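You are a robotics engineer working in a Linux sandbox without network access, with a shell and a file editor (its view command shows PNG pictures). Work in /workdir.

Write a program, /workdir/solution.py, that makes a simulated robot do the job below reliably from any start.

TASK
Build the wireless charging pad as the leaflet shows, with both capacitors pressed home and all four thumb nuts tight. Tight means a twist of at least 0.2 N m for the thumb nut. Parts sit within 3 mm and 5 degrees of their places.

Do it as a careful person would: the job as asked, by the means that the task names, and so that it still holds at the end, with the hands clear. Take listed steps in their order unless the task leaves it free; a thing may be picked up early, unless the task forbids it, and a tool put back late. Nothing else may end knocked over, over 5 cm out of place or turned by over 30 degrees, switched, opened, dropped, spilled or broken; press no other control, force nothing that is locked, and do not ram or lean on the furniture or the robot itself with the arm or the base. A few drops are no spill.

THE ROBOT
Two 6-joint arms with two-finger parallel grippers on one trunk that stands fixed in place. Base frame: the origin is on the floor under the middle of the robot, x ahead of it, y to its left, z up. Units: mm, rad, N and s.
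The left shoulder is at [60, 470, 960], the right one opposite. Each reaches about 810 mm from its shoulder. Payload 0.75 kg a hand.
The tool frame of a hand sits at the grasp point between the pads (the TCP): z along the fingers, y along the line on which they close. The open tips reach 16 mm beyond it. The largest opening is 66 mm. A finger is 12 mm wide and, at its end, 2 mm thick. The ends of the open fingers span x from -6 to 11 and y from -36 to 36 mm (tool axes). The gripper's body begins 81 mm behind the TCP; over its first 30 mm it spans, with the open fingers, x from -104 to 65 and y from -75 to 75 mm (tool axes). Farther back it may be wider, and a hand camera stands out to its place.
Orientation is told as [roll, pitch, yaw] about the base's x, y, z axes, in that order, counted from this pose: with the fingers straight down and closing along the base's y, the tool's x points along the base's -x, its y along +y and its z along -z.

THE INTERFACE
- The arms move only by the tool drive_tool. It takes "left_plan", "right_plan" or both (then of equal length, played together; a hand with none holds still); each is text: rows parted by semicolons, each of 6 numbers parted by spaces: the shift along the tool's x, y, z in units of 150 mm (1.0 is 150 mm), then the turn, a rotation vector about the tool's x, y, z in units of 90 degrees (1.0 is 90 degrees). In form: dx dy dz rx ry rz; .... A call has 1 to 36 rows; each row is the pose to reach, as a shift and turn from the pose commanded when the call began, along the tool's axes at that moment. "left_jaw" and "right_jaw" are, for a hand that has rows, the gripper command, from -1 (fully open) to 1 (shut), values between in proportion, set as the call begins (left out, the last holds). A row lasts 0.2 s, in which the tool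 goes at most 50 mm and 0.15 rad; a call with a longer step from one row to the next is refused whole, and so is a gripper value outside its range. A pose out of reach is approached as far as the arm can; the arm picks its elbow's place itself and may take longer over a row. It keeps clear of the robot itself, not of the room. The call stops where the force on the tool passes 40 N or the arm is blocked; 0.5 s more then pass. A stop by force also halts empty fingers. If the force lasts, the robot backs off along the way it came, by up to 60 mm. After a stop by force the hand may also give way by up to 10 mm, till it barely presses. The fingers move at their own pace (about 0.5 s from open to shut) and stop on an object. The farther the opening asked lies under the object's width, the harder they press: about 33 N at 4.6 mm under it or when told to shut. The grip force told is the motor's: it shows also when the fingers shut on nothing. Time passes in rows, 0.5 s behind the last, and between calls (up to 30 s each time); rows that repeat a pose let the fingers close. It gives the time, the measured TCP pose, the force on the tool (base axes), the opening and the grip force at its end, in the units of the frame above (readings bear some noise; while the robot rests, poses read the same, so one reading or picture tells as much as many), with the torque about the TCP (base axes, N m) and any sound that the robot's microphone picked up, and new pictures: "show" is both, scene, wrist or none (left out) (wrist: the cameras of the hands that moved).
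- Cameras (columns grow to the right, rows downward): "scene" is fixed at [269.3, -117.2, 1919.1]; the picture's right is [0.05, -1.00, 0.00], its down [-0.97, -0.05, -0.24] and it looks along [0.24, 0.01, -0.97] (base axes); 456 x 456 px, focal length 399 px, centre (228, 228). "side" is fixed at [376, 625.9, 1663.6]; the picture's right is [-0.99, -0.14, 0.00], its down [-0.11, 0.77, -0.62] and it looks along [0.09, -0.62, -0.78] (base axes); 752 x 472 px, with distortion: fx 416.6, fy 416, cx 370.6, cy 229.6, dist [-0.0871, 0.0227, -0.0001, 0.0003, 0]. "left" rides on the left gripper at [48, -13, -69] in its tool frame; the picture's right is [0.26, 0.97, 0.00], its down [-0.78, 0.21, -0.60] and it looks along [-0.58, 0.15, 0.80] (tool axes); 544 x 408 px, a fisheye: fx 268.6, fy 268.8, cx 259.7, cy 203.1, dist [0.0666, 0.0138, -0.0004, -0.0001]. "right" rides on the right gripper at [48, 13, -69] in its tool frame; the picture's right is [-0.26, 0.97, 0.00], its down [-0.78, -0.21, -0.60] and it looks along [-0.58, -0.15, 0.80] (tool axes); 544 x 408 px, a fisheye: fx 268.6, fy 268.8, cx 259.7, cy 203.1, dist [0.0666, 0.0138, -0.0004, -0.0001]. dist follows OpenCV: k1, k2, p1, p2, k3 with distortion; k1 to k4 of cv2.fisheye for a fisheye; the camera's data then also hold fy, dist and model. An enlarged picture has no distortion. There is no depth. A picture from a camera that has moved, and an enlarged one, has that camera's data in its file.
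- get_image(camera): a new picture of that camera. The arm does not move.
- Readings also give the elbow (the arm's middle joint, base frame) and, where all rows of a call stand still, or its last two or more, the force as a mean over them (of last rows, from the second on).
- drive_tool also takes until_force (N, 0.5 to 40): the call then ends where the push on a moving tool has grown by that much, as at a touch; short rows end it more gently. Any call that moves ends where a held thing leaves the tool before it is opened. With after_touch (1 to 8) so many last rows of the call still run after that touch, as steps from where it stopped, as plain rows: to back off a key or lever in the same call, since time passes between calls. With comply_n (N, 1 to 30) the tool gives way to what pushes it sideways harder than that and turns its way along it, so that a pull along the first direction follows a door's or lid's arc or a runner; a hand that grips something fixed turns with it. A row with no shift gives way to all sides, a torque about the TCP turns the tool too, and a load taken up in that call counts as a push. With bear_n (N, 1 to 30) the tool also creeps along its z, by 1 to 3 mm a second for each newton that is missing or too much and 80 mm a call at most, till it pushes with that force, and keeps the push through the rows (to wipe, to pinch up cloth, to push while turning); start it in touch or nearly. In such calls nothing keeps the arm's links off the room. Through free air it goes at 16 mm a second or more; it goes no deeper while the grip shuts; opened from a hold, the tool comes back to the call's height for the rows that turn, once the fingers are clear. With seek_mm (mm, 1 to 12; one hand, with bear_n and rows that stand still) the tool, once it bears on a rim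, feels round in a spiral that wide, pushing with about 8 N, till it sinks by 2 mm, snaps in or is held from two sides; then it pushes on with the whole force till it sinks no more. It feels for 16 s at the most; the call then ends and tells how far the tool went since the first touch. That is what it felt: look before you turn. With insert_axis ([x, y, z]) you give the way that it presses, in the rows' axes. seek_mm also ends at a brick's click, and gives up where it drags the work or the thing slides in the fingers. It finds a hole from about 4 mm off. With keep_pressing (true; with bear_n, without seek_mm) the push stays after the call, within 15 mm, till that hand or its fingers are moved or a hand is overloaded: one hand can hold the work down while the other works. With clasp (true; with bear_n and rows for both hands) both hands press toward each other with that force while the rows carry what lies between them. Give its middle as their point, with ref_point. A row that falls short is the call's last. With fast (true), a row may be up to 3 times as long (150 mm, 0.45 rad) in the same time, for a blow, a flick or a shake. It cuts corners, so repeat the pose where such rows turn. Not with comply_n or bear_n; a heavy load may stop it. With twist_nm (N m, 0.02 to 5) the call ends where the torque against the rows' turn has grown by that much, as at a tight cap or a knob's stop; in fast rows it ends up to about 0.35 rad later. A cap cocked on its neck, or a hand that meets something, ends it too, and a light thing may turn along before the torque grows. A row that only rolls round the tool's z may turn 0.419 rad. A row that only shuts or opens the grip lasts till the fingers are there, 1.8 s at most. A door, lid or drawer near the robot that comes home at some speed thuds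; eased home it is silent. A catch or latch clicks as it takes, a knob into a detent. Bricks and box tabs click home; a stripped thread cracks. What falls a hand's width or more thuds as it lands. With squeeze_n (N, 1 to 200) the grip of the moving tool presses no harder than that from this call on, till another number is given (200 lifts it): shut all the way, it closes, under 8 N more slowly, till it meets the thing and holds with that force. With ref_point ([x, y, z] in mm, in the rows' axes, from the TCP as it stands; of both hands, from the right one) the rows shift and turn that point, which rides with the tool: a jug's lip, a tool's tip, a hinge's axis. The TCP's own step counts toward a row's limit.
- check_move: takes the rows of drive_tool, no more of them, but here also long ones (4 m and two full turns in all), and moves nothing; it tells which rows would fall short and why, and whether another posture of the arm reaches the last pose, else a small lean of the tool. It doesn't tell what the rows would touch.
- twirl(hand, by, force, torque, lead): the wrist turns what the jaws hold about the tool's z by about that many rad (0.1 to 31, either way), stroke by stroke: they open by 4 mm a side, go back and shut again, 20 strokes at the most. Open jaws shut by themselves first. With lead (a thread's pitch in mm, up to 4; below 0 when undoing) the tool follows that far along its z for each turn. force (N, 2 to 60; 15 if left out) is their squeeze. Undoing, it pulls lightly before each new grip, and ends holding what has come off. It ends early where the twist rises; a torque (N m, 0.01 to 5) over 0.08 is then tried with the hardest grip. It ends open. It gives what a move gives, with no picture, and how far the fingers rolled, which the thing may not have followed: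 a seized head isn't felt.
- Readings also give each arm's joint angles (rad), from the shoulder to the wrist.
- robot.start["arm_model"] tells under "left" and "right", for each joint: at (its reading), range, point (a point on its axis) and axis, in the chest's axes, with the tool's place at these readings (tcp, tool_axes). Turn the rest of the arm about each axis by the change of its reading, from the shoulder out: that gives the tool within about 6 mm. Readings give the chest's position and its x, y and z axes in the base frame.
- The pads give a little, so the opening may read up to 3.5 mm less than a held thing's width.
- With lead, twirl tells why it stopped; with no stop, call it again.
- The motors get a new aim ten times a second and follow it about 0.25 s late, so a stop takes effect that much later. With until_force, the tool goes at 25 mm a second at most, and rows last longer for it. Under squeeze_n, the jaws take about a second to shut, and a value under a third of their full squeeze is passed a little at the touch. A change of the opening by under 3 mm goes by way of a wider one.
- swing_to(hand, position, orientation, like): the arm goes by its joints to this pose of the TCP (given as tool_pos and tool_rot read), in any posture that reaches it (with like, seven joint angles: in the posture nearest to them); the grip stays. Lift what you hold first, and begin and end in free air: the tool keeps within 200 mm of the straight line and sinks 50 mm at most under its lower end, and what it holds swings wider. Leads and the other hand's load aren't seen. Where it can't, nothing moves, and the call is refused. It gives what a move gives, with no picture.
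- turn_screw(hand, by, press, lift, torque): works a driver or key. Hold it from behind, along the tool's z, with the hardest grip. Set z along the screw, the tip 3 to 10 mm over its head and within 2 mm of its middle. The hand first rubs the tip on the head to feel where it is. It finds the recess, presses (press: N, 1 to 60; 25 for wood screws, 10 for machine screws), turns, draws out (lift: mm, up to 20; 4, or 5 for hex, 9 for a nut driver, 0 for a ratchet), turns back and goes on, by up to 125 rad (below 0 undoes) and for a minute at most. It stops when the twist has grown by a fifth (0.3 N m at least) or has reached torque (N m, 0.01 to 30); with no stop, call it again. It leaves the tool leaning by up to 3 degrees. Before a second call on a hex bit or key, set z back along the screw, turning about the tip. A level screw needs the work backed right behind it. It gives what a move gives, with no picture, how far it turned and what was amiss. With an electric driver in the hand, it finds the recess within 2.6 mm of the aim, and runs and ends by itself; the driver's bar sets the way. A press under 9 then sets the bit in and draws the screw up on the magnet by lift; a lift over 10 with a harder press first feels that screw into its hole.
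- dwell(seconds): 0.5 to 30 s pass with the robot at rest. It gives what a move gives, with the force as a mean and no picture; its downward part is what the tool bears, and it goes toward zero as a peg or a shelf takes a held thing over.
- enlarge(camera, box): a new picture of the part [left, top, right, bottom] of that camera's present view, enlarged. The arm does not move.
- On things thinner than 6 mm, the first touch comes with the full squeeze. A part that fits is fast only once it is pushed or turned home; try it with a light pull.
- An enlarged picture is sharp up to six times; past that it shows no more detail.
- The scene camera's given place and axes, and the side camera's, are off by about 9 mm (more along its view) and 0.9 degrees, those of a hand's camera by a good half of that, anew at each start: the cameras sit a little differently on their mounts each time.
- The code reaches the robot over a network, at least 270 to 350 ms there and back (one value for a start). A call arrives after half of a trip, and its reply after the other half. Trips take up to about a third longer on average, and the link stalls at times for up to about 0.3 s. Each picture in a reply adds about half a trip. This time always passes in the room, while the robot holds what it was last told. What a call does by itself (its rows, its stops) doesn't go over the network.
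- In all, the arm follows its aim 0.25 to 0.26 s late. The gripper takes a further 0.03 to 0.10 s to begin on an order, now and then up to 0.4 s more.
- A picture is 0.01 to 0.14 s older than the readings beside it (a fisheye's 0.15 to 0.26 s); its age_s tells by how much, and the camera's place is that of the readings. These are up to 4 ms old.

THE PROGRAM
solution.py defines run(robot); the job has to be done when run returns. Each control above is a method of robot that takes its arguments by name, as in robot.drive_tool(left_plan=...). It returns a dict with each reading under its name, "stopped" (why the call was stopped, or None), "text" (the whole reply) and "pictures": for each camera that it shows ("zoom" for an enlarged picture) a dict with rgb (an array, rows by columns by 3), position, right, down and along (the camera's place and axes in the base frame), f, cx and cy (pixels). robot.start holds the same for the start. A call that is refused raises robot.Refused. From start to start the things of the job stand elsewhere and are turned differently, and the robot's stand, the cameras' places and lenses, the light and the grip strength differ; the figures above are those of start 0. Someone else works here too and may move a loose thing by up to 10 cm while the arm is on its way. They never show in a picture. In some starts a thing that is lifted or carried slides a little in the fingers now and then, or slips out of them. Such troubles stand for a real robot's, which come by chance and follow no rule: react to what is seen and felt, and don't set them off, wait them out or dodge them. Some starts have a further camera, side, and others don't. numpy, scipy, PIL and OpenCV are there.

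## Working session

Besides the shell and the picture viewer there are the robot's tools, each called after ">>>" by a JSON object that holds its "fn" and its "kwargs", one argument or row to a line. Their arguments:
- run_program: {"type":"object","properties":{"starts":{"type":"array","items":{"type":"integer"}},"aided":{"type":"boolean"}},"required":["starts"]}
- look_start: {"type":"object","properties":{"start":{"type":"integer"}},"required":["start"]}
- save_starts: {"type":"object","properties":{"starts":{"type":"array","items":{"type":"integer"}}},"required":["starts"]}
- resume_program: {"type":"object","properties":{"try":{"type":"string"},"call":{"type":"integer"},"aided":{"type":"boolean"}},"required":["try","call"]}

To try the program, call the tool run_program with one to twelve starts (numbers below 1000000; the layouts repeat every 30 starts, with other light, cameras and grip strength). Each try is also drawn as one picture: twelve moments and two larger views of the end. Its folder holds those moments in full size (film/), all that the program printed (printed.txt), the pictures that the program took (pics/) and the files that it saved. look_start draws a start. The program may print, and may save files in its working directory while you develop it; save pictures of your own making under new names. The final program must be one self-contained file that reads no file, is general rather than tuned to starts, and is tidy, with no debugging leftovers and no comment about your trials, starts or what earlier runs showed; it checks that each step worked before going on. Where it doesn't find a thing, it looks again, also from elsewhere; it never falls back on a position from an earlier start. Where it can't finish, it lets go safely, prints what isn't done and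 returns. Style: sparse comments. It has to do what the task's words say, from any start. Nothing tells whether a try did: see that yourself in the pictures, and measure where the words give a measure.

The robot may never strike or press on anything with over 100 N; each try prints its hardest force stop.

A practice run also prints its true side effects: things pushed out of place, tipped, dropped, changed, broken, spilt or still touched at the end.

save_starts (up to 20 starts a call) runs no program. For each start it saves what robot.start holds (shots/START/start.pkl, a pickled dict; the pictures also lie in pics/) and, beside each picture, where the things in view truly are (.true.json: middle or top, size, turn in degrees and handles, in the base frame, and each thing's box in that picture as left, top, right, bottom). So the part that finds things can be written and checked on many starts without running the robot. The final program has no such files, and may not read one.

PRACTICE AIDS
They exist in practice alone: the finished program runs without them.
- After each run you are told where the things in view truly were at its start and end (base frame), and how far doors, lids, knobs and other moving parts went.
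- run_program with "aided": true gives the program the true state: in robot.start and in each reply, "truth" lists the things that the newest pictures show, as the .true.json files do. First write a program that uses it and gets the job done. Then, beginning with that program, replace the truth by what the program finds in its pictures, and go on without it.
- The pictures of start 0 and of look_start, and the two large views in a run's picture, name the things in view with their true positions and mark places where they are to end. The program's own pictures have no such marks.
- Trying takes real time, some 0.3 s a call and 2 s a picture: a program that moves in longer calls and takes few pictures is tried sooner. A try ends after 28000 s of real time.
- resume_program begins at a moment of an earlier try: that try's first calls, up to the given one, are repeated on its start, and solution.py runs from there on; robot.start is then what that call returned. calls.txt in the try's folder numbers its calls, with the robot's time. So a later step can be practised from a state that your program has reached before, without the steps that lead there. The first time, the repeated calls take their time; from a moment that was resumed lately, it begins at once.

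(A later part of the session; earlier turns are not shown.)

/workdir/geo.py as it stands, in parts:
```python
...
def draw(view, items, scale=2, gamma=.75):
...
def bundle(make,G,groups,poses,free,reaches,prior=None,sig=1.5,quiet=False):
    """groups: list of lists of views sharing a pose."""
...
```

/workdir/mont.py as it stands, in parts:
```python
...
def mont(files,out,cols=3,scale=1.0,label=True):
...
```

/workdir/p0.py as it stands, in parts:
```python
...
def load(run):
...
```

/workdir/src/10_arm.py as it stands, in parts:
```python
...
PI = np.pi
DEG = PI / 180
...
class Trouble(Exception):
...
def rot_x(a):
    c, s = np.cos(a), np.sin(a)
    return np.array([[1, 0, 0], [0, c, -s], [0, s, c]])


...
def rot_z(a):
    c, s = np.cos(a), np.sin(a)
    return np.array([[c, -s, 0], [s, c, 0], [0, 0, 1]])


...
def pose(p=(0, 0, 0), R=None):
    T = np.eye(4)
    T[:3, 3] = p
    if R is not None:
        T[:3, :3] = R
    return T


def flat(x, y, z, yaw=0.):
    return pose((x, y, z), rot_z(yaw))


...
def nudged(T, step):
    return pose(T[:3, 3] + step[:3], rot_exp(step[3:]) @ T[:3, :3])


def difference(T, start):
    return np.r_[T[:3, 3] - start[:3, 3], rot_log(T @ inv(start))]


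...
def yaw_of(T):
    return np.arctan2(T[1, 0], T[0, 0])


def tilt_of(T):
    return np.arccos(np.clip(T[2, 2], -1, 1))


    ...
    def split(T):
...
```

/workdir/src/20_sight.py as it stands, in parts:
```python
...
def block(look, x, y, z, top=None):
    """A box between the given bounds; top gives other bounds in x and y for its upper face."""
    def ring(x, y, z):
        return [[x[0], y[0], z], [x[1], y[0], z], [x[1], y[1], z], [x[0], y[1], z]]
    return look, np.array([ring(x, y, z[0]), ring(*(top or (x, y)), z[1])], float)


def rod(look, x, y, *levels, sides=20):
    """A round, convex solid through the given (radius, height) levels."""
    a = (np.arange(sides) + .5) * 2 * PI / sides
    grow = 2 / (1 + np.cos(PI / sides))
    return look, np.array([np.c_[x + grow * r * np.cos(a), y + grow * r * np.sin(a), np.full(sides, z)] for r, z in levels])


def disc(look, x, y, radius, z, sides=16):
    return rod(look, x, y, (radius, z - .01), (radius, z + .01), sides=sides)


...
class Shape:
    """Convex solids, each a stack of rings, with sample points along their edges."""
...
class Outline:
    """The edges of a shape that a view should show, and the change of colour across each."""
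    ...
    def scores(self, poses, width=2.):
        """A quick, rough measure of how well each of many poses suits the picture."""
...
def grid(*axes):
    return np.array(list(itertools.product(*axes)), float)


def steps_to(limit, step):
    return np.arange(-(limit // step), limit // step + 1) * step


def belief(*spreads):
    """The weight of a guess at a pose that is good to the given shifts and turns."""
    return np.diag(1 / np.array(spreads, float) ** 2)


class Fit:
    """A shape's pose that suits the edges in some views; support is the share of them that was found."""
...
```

```bash
cd /workdir && cat > p1.py <<'E'
exec(open('/workdir/p0.py').read().split("if __name__=='__main__':\n    for r in")[0])
R=[load(r) for r in ('008_start5','008_start19')]
def truth_of(r,n): return [t for t in r[4] if t['name']==n]
def coarse(views,shape,T,sh=6,turn=0):
    G=[nudged(T,np.r_[d[:2],0,0,0,d[2]]) for d in grid(steps_to(sh,1.),steps_to(sh,1.),steps_to(turn*DEG,2*DEG) if turn else [0])]
    s=sum(o.scores(G) for o in (Outline(v,shape,T,120) for v in views) if len(o)); return G[s.argmax()]
def show(groups,outs,poses,name='a',cols=4,scale=1):
    ims=[draw(v,[(o,T)],scale,.8) for vs,os_,T in zip(groups,outs,poses) for v,o in zip(vs,os_) if v.kind=='zoom']
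    mont(ims,f'v/{name}.png',cols,1)
def coil(G):
    return [rod('beige',0,0,(G['R'],0),(G['R'],G['t']),sides=48), rod('copper',0,0,(G['Rc'],G['t']),(G['Rc'],G['tc']-1),(G['Rc']-1,G['tc']),sides=48),
      disc('beige',0,0,G['Ri'],G['tc'],32), rod('beige',0,0,(G['h'],G['t']),(G['h'],G['H']),sides=32), disc('hole',0,0,G['b'],G['H'],24),
      block('beige',(70,G['tx']),(-G['ty'],G['ty']),(0,G['tt']))]+[s for k in(-1,1) for s in (disc('eyelet',G['ex'],k*G['ey'],G['er'],G['tt']+.5),disc('hole',G['ex'],k*G['ey'],G['eh'],G['tt']+.6))]
if __name__=='__main__':
    G=dict(R=74,t=3,Rc=70,tc=7,Ri=28,h=17,H=24,b=10.3,tx=106,ty=27,tt=3,ex=96,ey=16,er=6.5,eh=3.4)
    groups,poses=[],[]
    for r in R:
        t=truth_of(r,'copper coil')[0]; T=r[5]@flat(*t['centre'][:2],745,(t['yaw']+90)*DEG)@flat(-16,0,0)
        vs=[v for v in r[2] if v.tag in('coil','tab','hub')]
        T=coarse([v for v in vs if v.kind!='zoom'],Shape(coil(G)),T,8,4)
        for k in range(3): groups.append(vs[2*k:2*k+2]); poses.append(T)
    G,poses,outs=bundle(coil,G,groups,poses,[k for k in G if k!='R'],[5,4,3,2,2,1.5,1.5],belief(3,3,.7,.01,.01,.03))
    for T in poses: print(T[:3,3],yaw_of(T)/DEG,tilt_of(T)/DEG)
    show(groups,outs,poses,cols=3)
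E
export OMP_NUM_THREADS=1; python3 p1.py
```

```text
sup 0.43 t=3.74(0.38) Rc=69.38(0.10) tc=5.58(0.37) Ri=28.57(0.08) h=17.67(0.14) H=24.08(0.44) b=10.51(0.19) tx=105.91(0.70) ty=27.75(0.20) tt=3.22(0.76) ex=96.61(0.64) ey=15.97(0.19) er=6.98(0.14) eh=3.40(1.50)
[567.55 206.59 745.12] -0.7652432282549604 0.4057090324560928
[567.85 207.01 745.01] -0.5328254168027597 0.0058579852574802286
[567.78 206.54 745.01] -0.573153699734788 0.008272941479959134
[515.1  258.85 745.11] -0.972614924119386 0.37222549647227227
[514.61 258.63 744.67] -0.516867437746223 0.15113226354551612
[515.22 259.79 745.1 ] -1.0515211953484869 0.35363922098062417
```

View /workdir/v/a.png

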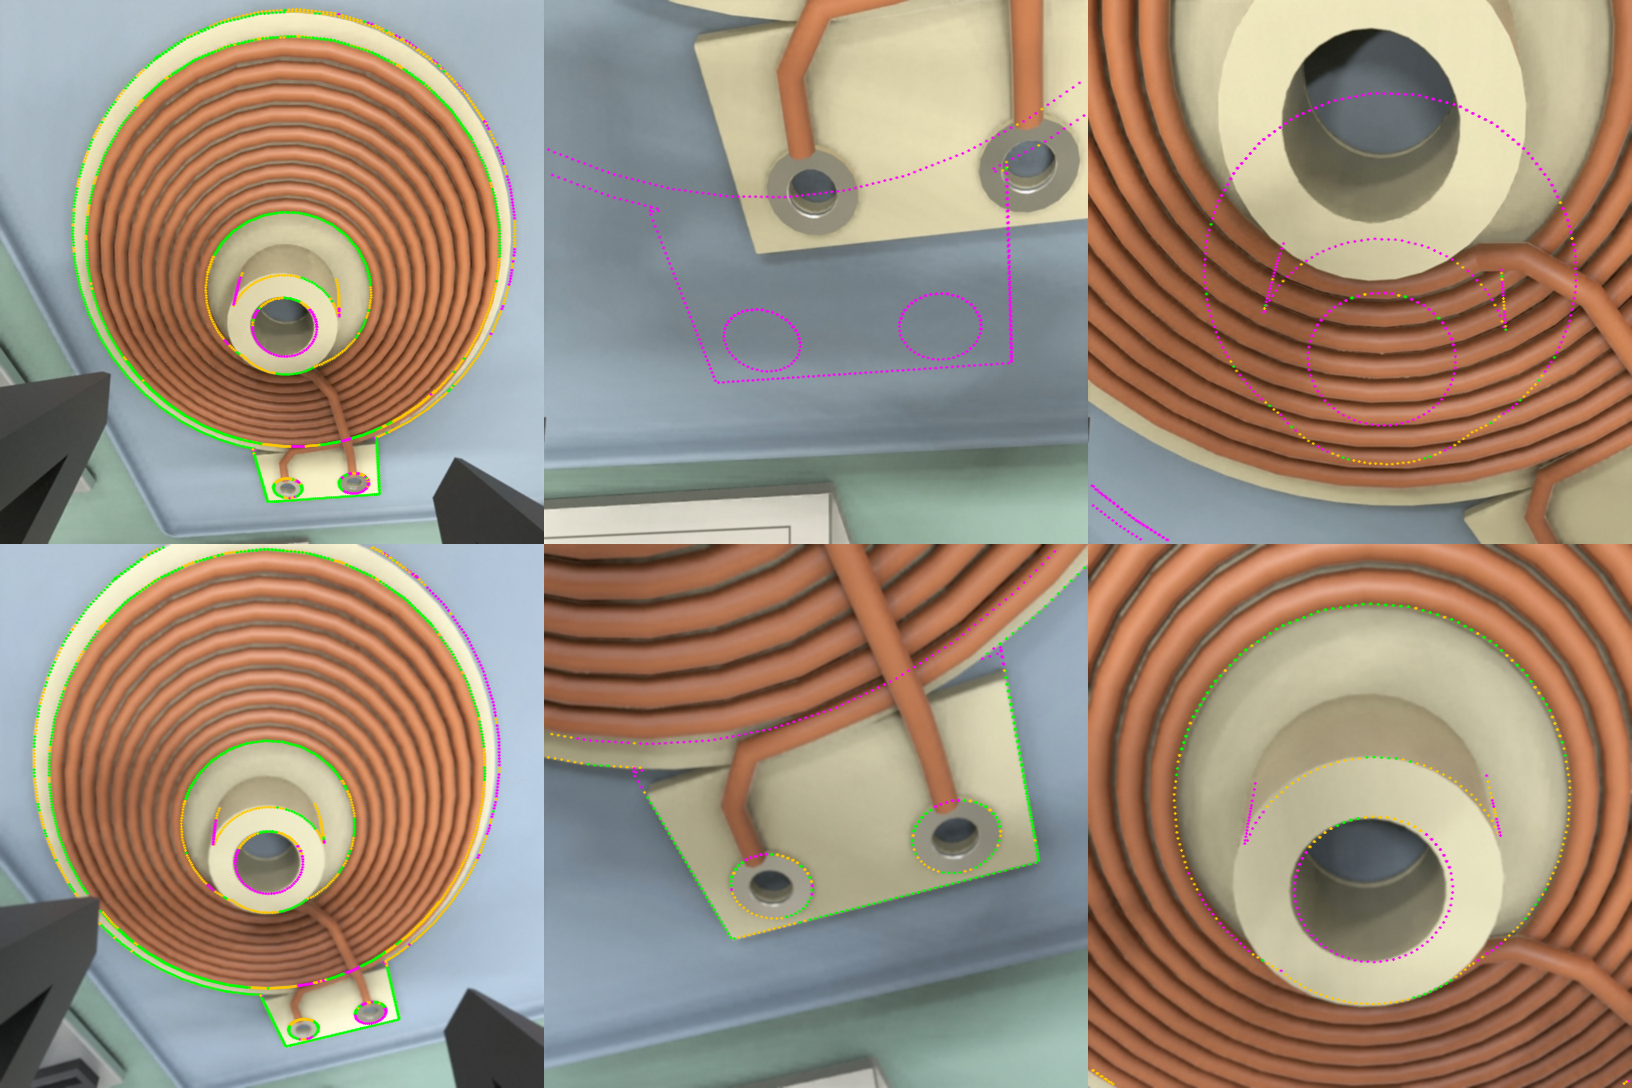

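```bash
cd /workdir && cat > p2.py <<'E'
exec(open('/workdir/p1.py').read().split("if __name__=='__main__':\n    G=dict(R")[0])
LOOKS_ADD=None
def spacer(G): return [rod('white',0,0,(G['R'],0),(G['R'],G['H']),sides=24),disc('hole',0,0,G['b'],G['H']-.6,24),][:1]+[disc('eyelet',0,0,G['b'],G['H'],24)]
def nut(G): return [rod('gold',0,0,(G['R'],0),(G['R'],G['H']),sides=24),disc('black',0,0,G['b'],G['H'],24)]
def cap(G): return [block('red',(-G['l'],G['l']),(-G['w'],G['w']),(G['z0'],G['H']))]+[block('steel',(s*G['lx']-G['lt'],s*G['lx']+G['lt']),(-G['lw'],G['lw']),(0,G['z0'])) for s in(-1,1)]
def cover(G): return [block('tint',(-G['X'],G['X']),(-G['Y'],G['Y']),(0,G['t'])),block('black',(-G['hx'],G['hx']),(-G['hy'],G['hy']),(G['t'],G['H']))]
ims=[]
def keep(groups,outs,poses):
    ims.extend(draw(v,[(o,T)],1,.8) for vs,os_,T in zip(groups,outs,poses) for v,o in zip(vs,os_) if v.kind=='zoom')
for name,make,G,free in (('spacer',spacer,dict(R=8,H=40,b=3.5),['R','b']),('thumb nut',nut,dict(R=12.3,H=14,b=3.1),['R','b','H'])):
    groups,poses=[],[]
    for r in R:
        vs=[v for v in r[2] if v.tag==name]
        for k,t in enumerate(truth_of(r,name)[:len(vs)//2]):
            T=r[5]@flat(*t['centre'][:2],t['foot_top_z'][0]); T=coarse(vs[2*k:2*k+1],Shape(make(G),1.),T,10); groups.append(vs[2*k:2*k+2]); poses.append(T)
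    G,poses,outs=bundle(make,G,groups,poses,free,[4,3,2,2,1.5,1.5],belief(3,3,1,.01,.01,.03)); keep(groups[:2],outs,poses)
    print([(round(T[2,3],1),round(tilt_of(T)/DEG,1)) for T in poses])
G=dict(l=21,w=10,z0=6,H=36,lx=15,lt=.8,lw=2.5); groups,poses=[],[]
for r in R:
    vs=[v for v in r[2] if v.tag=='cap']
    for k,t in enumerate(truth_of(r,'film capacitor')):
        if t['tilt']!=90: continue
        best=None
        for s in (1,-1):
            T=r[5]@pose(t['centre'],rot_z(t['yaw']*DEG)@rot_x(s*PI/2))@pose((0,0,-18)); V=vs[6*k:6*k+6]
            T=coarse(V[::2],Shape(cap(G),1.),T,8); f=Fit(V[::2],Shape(cap(G),1.),T,belief(3,3,1,.02,.02,.05),4)
            print(s,f.support,difference(f.pose,T))
            if best is None or f.support>best.support: best=f
        for j in range(3): groups.append(V[2*j:2*j+2]); poses.append(best.pose)
G,poses,outs=bundle(cap,G,groups,poses,['w','z0','H','lx','lt','lw'],[4,3,2,2,1.5,1.5],belief(1,1,1,.01,.01,.01)); keep(groups[:4],outs,poses)
G=dict(X=84,Y=88,t=4,hx=8,hy=23,H=22); groups,poses=[],[]
for r in R:
    vs=[v for v in r[2] if v.tag in('cover','handle','hole')]; t=truth_of(r,'clear cover')[0]
    T=r[5]@flat(*t['centre'][:2],759,(t['yaw']+90)*DEG); T=coarse(vs[0:4:2],Shape(cover(G)[1:]),T,10,2)
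    for j in range(2): groups.append(vs[2*j:2*j+2]); poses.append(T)
G,poses,outs=bundle(cover,G,groups,poses,['hx','hy','H'],[6,4,3,2,2,1.5,1.5],belief(3,3,1,.01,.01,.03)); keep(groups,outs,poses)
mont(ims,'v/a.png',4,.85)
E
export OMP_NUM_THREADS=1; python3 p2.py
```

```text
sup 0.80 R=7.92(0.05) b=3.60(0.08)
[(np.float64(739.8), np.float64(0.3)), (np.float64(739.6), np.float64(0.3)), (np.float64(739.9), np.float64(0.2)), (np.float64(739.7), np.float64(0.3))]
sup 0.38 R=12.43(0.18) b=3.45(0.25) H=13.93(1.37)
[(np.float64(744.8), np.float64(0.1)), (np.float64(740.1), np.float64(0.0))]
1 0.6016017035216376 [ 0.24 -1.06 -0.76 -0.02 -0.    0.  ]
-1 0.5085492622119114 [-0.31 -0.55 -1.07 -0.    0.01  0.  ]
1 0.47567901046557676 [ 0.06 -0.52 -1.98 -0.02  0.01  0.  ]
-1 0.45056553729903304 [-0.08 -0.33 -2.45  0.    0.02  0.01]
sup 0.56 w=9.29(0.21) z0=6.43(0.26) H=36.08(0.26) lx=15.19(0.12) lt=0.99(0.12) lw=2.81(0.33)
sup 0.68 hx=6.77(0.20) hy=24.28(0.16) H=21.33(0.57)
```

View /workdir/v/a.png

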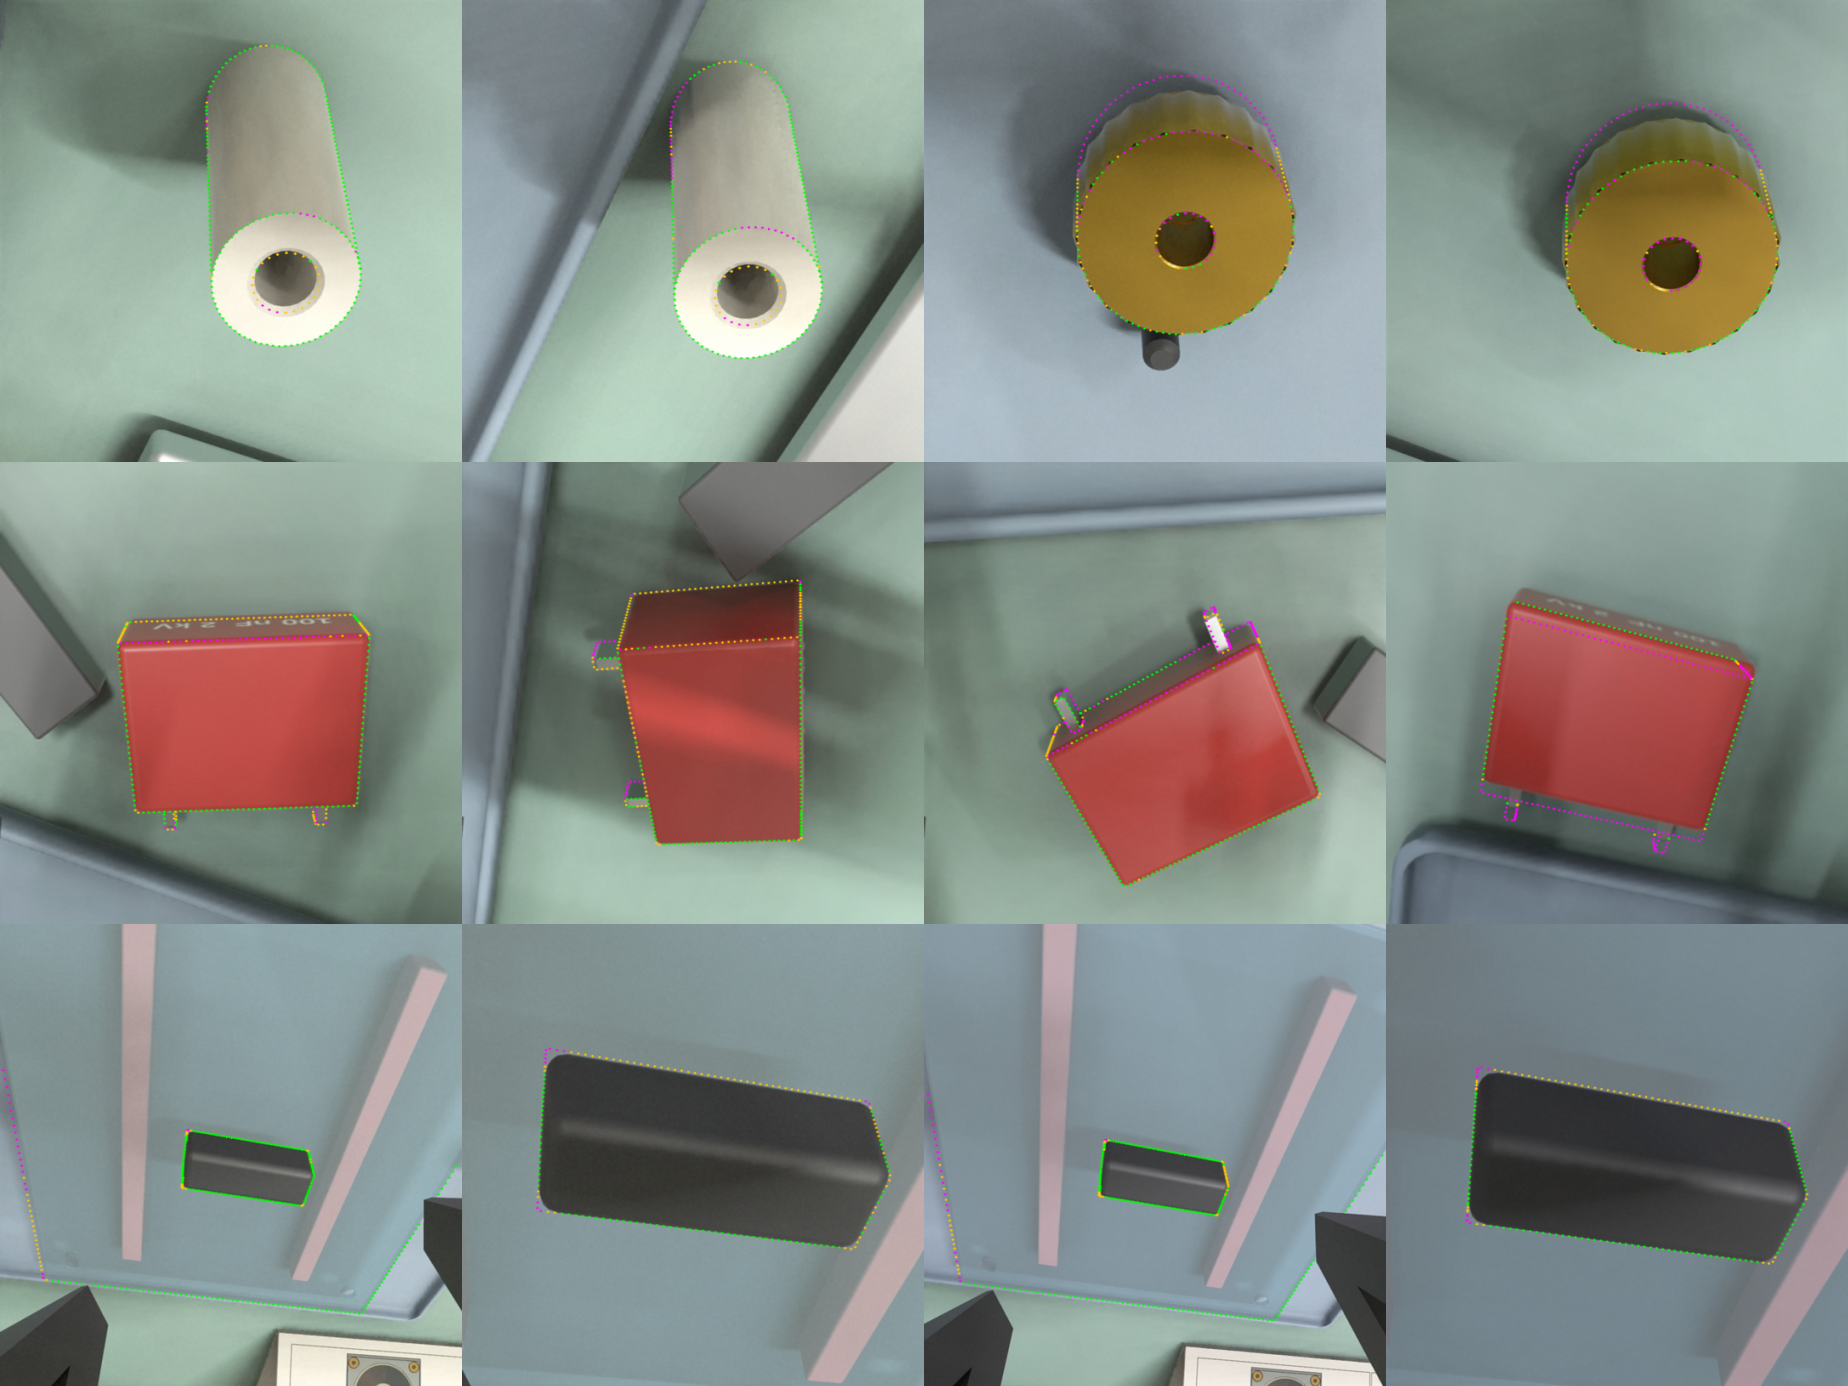

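```bash
cd /workdir
python3 - <<'E'
import glob,json,numpy as np
for s in range(30):
    A={}
    for f in glob.glob(f'/workdir/shots/{s}/pics/*.true.json'):
        T=json.load(open(f)); T=T['things'] if isinstance(T,dict) else T
        for t in T: A[t['name'],tuple(t['centre'])]=t
    g=lambda n:[t for t in A.values() if t['name']==n]
    b=g('pad base')[0]; c=g('clear cover')[0]; k=g('copper coil')[0]
    print(s,'n',c['centre'][0]-41,c['centre'][1]+265,'cy',c['yaw'],'base',b['centre'][:2],b['yaw']+90,'coil',k['centre'][:2],k['yaw']+90,'caps',[(int(t['centre'][0]),int(t['centre'][1]),t['tilt']) for t in g('film capacitor')])
E
```

```text
0 n 600.0 -60.0 cy -90.0 base [600.0, -60.0] 0.0 coil [637.0, 164.0] 86.0 caps [(493, 328, 2), (648, 379, 0)]
1 n 500.0 90.0 cy -90.0 base [497.0, 76.0] 4.0 coil [531.0, 310.0] 0.0 caps [(301, 432, 0), (695, 468, 0)]
2 n 500.0 40.0 cy -90.0 base [500.0, 40.0] 0.0 coil [531.0, 260.0] 0.0 caps [(360, 354, 0), (525, 514, 0)]
3 n 450.0 -60.0 cy -90.0 base [446.0, -54.0] -3.0 coil [481.0, 160.0] 0.0 caps [(346, 407, 0), (653, 273, 0)]
4 n 600.0 90.0 cy -90.0 base [589.0, 78.0] 2.0 coil [631.0, 310.0] 0.0 caps [(470, 533, 0), (568, 436, 0)]
5 n 550.0 -10.0 cy -90.0 base [542.0, -2.0] 4.0 coil [581.0, 210.0] 0.0 caps [(447, 425, 90), (369, 139, 33)]
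6 n 607.0 30.0 cy -88.0 base [600.0, 40.0] 0.0 coil [631.0, 260.0] 0.0 caps [(390, 452, 90), (500, 413, 0)]
7 n 500.0 -10.0 cy -90.0 base [477.0, -6.0] 1.0 coil [531.0, 210.0] 0.0 caps [(671, 290, 0), (496, 368, 4)]
8 n 512.0 -11.0 cy -89.0 base [539.0, -17.0] -4.0 coil [531.0, 210.0] 0.0 caps [(725, 296, 0), (681, 412, 0)]
9 n 500.0 -60.0 cy -90.0 base [492.0, -50.0] -4.0 coil [531.0, 160.0] 0.0 caps [(672, 194, 90), (444, 425, 0)]
10 n 550.0 90.0 cy -90.0 base [535.0, 86.0] -8.0 coil [581.0, 310.0] 0.0 caps [(609, 528, 0), (762, 425, 0)]
11 n 500.0 -60.0 cy -90.0 base [496.0, -39.0] 1.0 coil [531.0, 160.0] 0.0 caps [(560, 257, 90), (320, 191, 16)]
12 n 564.0 85.0 cy -90.0 base [556.0, 105.0] 1.0 coil [581.0, 310.0] 0.0 caps [(693, 516, 0), (560, 562, 0)]
13 n 600.0 40.0 cy -90.0 base [587.0, 30.0] 2.0 coil [631.0, 260.0] 0.0 caps [(569, 431, 3), (723, 384, 75)]
14 n 500.0 90.0 cy -90.0 base [500.0, 90.0] 0.0 coil [531.0, 310.0] 0.0 caps [(704, 347, 0), (434, 454, 0)]
15 n 500.0 90.0 cy -90.0 base [519.0, 84.0] 168.0 coil [531.0, 310.0] 0.0 caps [(429, 535, 0), (614, 516, 90)]
16 n 500.0 90.0 cy -90.0 base [500.0, 90.0] 0.0 coil [531.0, 310.0] 0.0 caps [(570, 478, 2), (339, 412, 3)]
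17 n 550.0 90.0 cy -90.0 base [535.0, 95.0] 5.0 coil [581.0, 310.0] 0.0 caps [(645, 554, 0), (738, 462, 0)]
18 n 500.0 40.0 cy -90.0 base [507.0, 28.0] 2.0 coil [531.0, 260.0] 0.0 caps [(400, 292, 0), (294, 336, 0)]
19 n 500.0 40.0 cy -90.0 base [502.0, 55.0] 0.0 coil [531.0, 260.0] 0.0 caps [(367, 468, 90), (537, 438, 0)]
20 n 500.0 90.0 cy -90.0 base [497.0, 83.0] -3.0 coil [531.0, 310.0] 0.0 caps [(521, 524, 0), (343, 529, 0)]
21 n 600.0 40.0 cy -90.0 base [568.0, 28.0] 5.0 coil [631.0, 260.0] 0.0 caps [(765, 354, 0), (659, 476, 0)]
22 n 550.0 40.0 cy -90.0 base [551.0, 24.0] 1.0 coil [581.0, 260.0] 0.0 caps [(483, 408, 90), (724, 380, 90)]
23 n 500.0 -110.0 cy -90.0 base [483.0, -99.0] 5.0 coil [531.0, 110.0] 0.0 caps [(296, 182, 0), (500, 337, 0)]
24 n 500.0 -10.0 cy -90.0 base [505.0, -13.0] -2.0 coil [531.0, 210.0] 0.0 caps [(311, 300, 11), (358, 453, 0)]
25 n 550.0 90.0 cy -90.0 base [550.0, 90.0] 0.0 coil [581.0, 310.0] 0.0 caps [(369, 449, 33), (573, 533, 0)]
26 n 600.0 90.0 cy -90.0 base [599.0, 79.0] 4.0 coil [631.0, 310.0] 0.0 caps [(687, 532, 0), (660, 442, 81)]
27 n 492.0 46.0 cy -92.0 base [493.0, 31.0] 0.0 coil [531.0, 260.0] 0.0 caps [(706, 365, 0), (475, 375, 0)]
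28 n 600.0 90.0 cy -90.0 base [600.0, 90.0] 0.0 coil [631.0, 310.0] 0.0 caps [(758, 299, 65), (672, 207, 0)]
29 n 562.0 90.0 cy -88.0 base [541.0, 101.0] 5.0 coil [581.0, 310.0] 0.0 caps [(524, 528, 0), (747, 531, 0)]
```

```bash
cd /workdir && cat > p3.py <<'E'
exec(open('/workdir/p0.py').read().split("if __name__=='__main__':\n    for r in")[0])
L,A,V,base,truth,X=load(sys.argv[1])
mont([np.uint8(v.rgb[:,:,::-1]) for v in V if v.tag=='survey'],'v/a.png',4,.9)
E
python3 p3.py 010_start28
```

```text
(no output)
```

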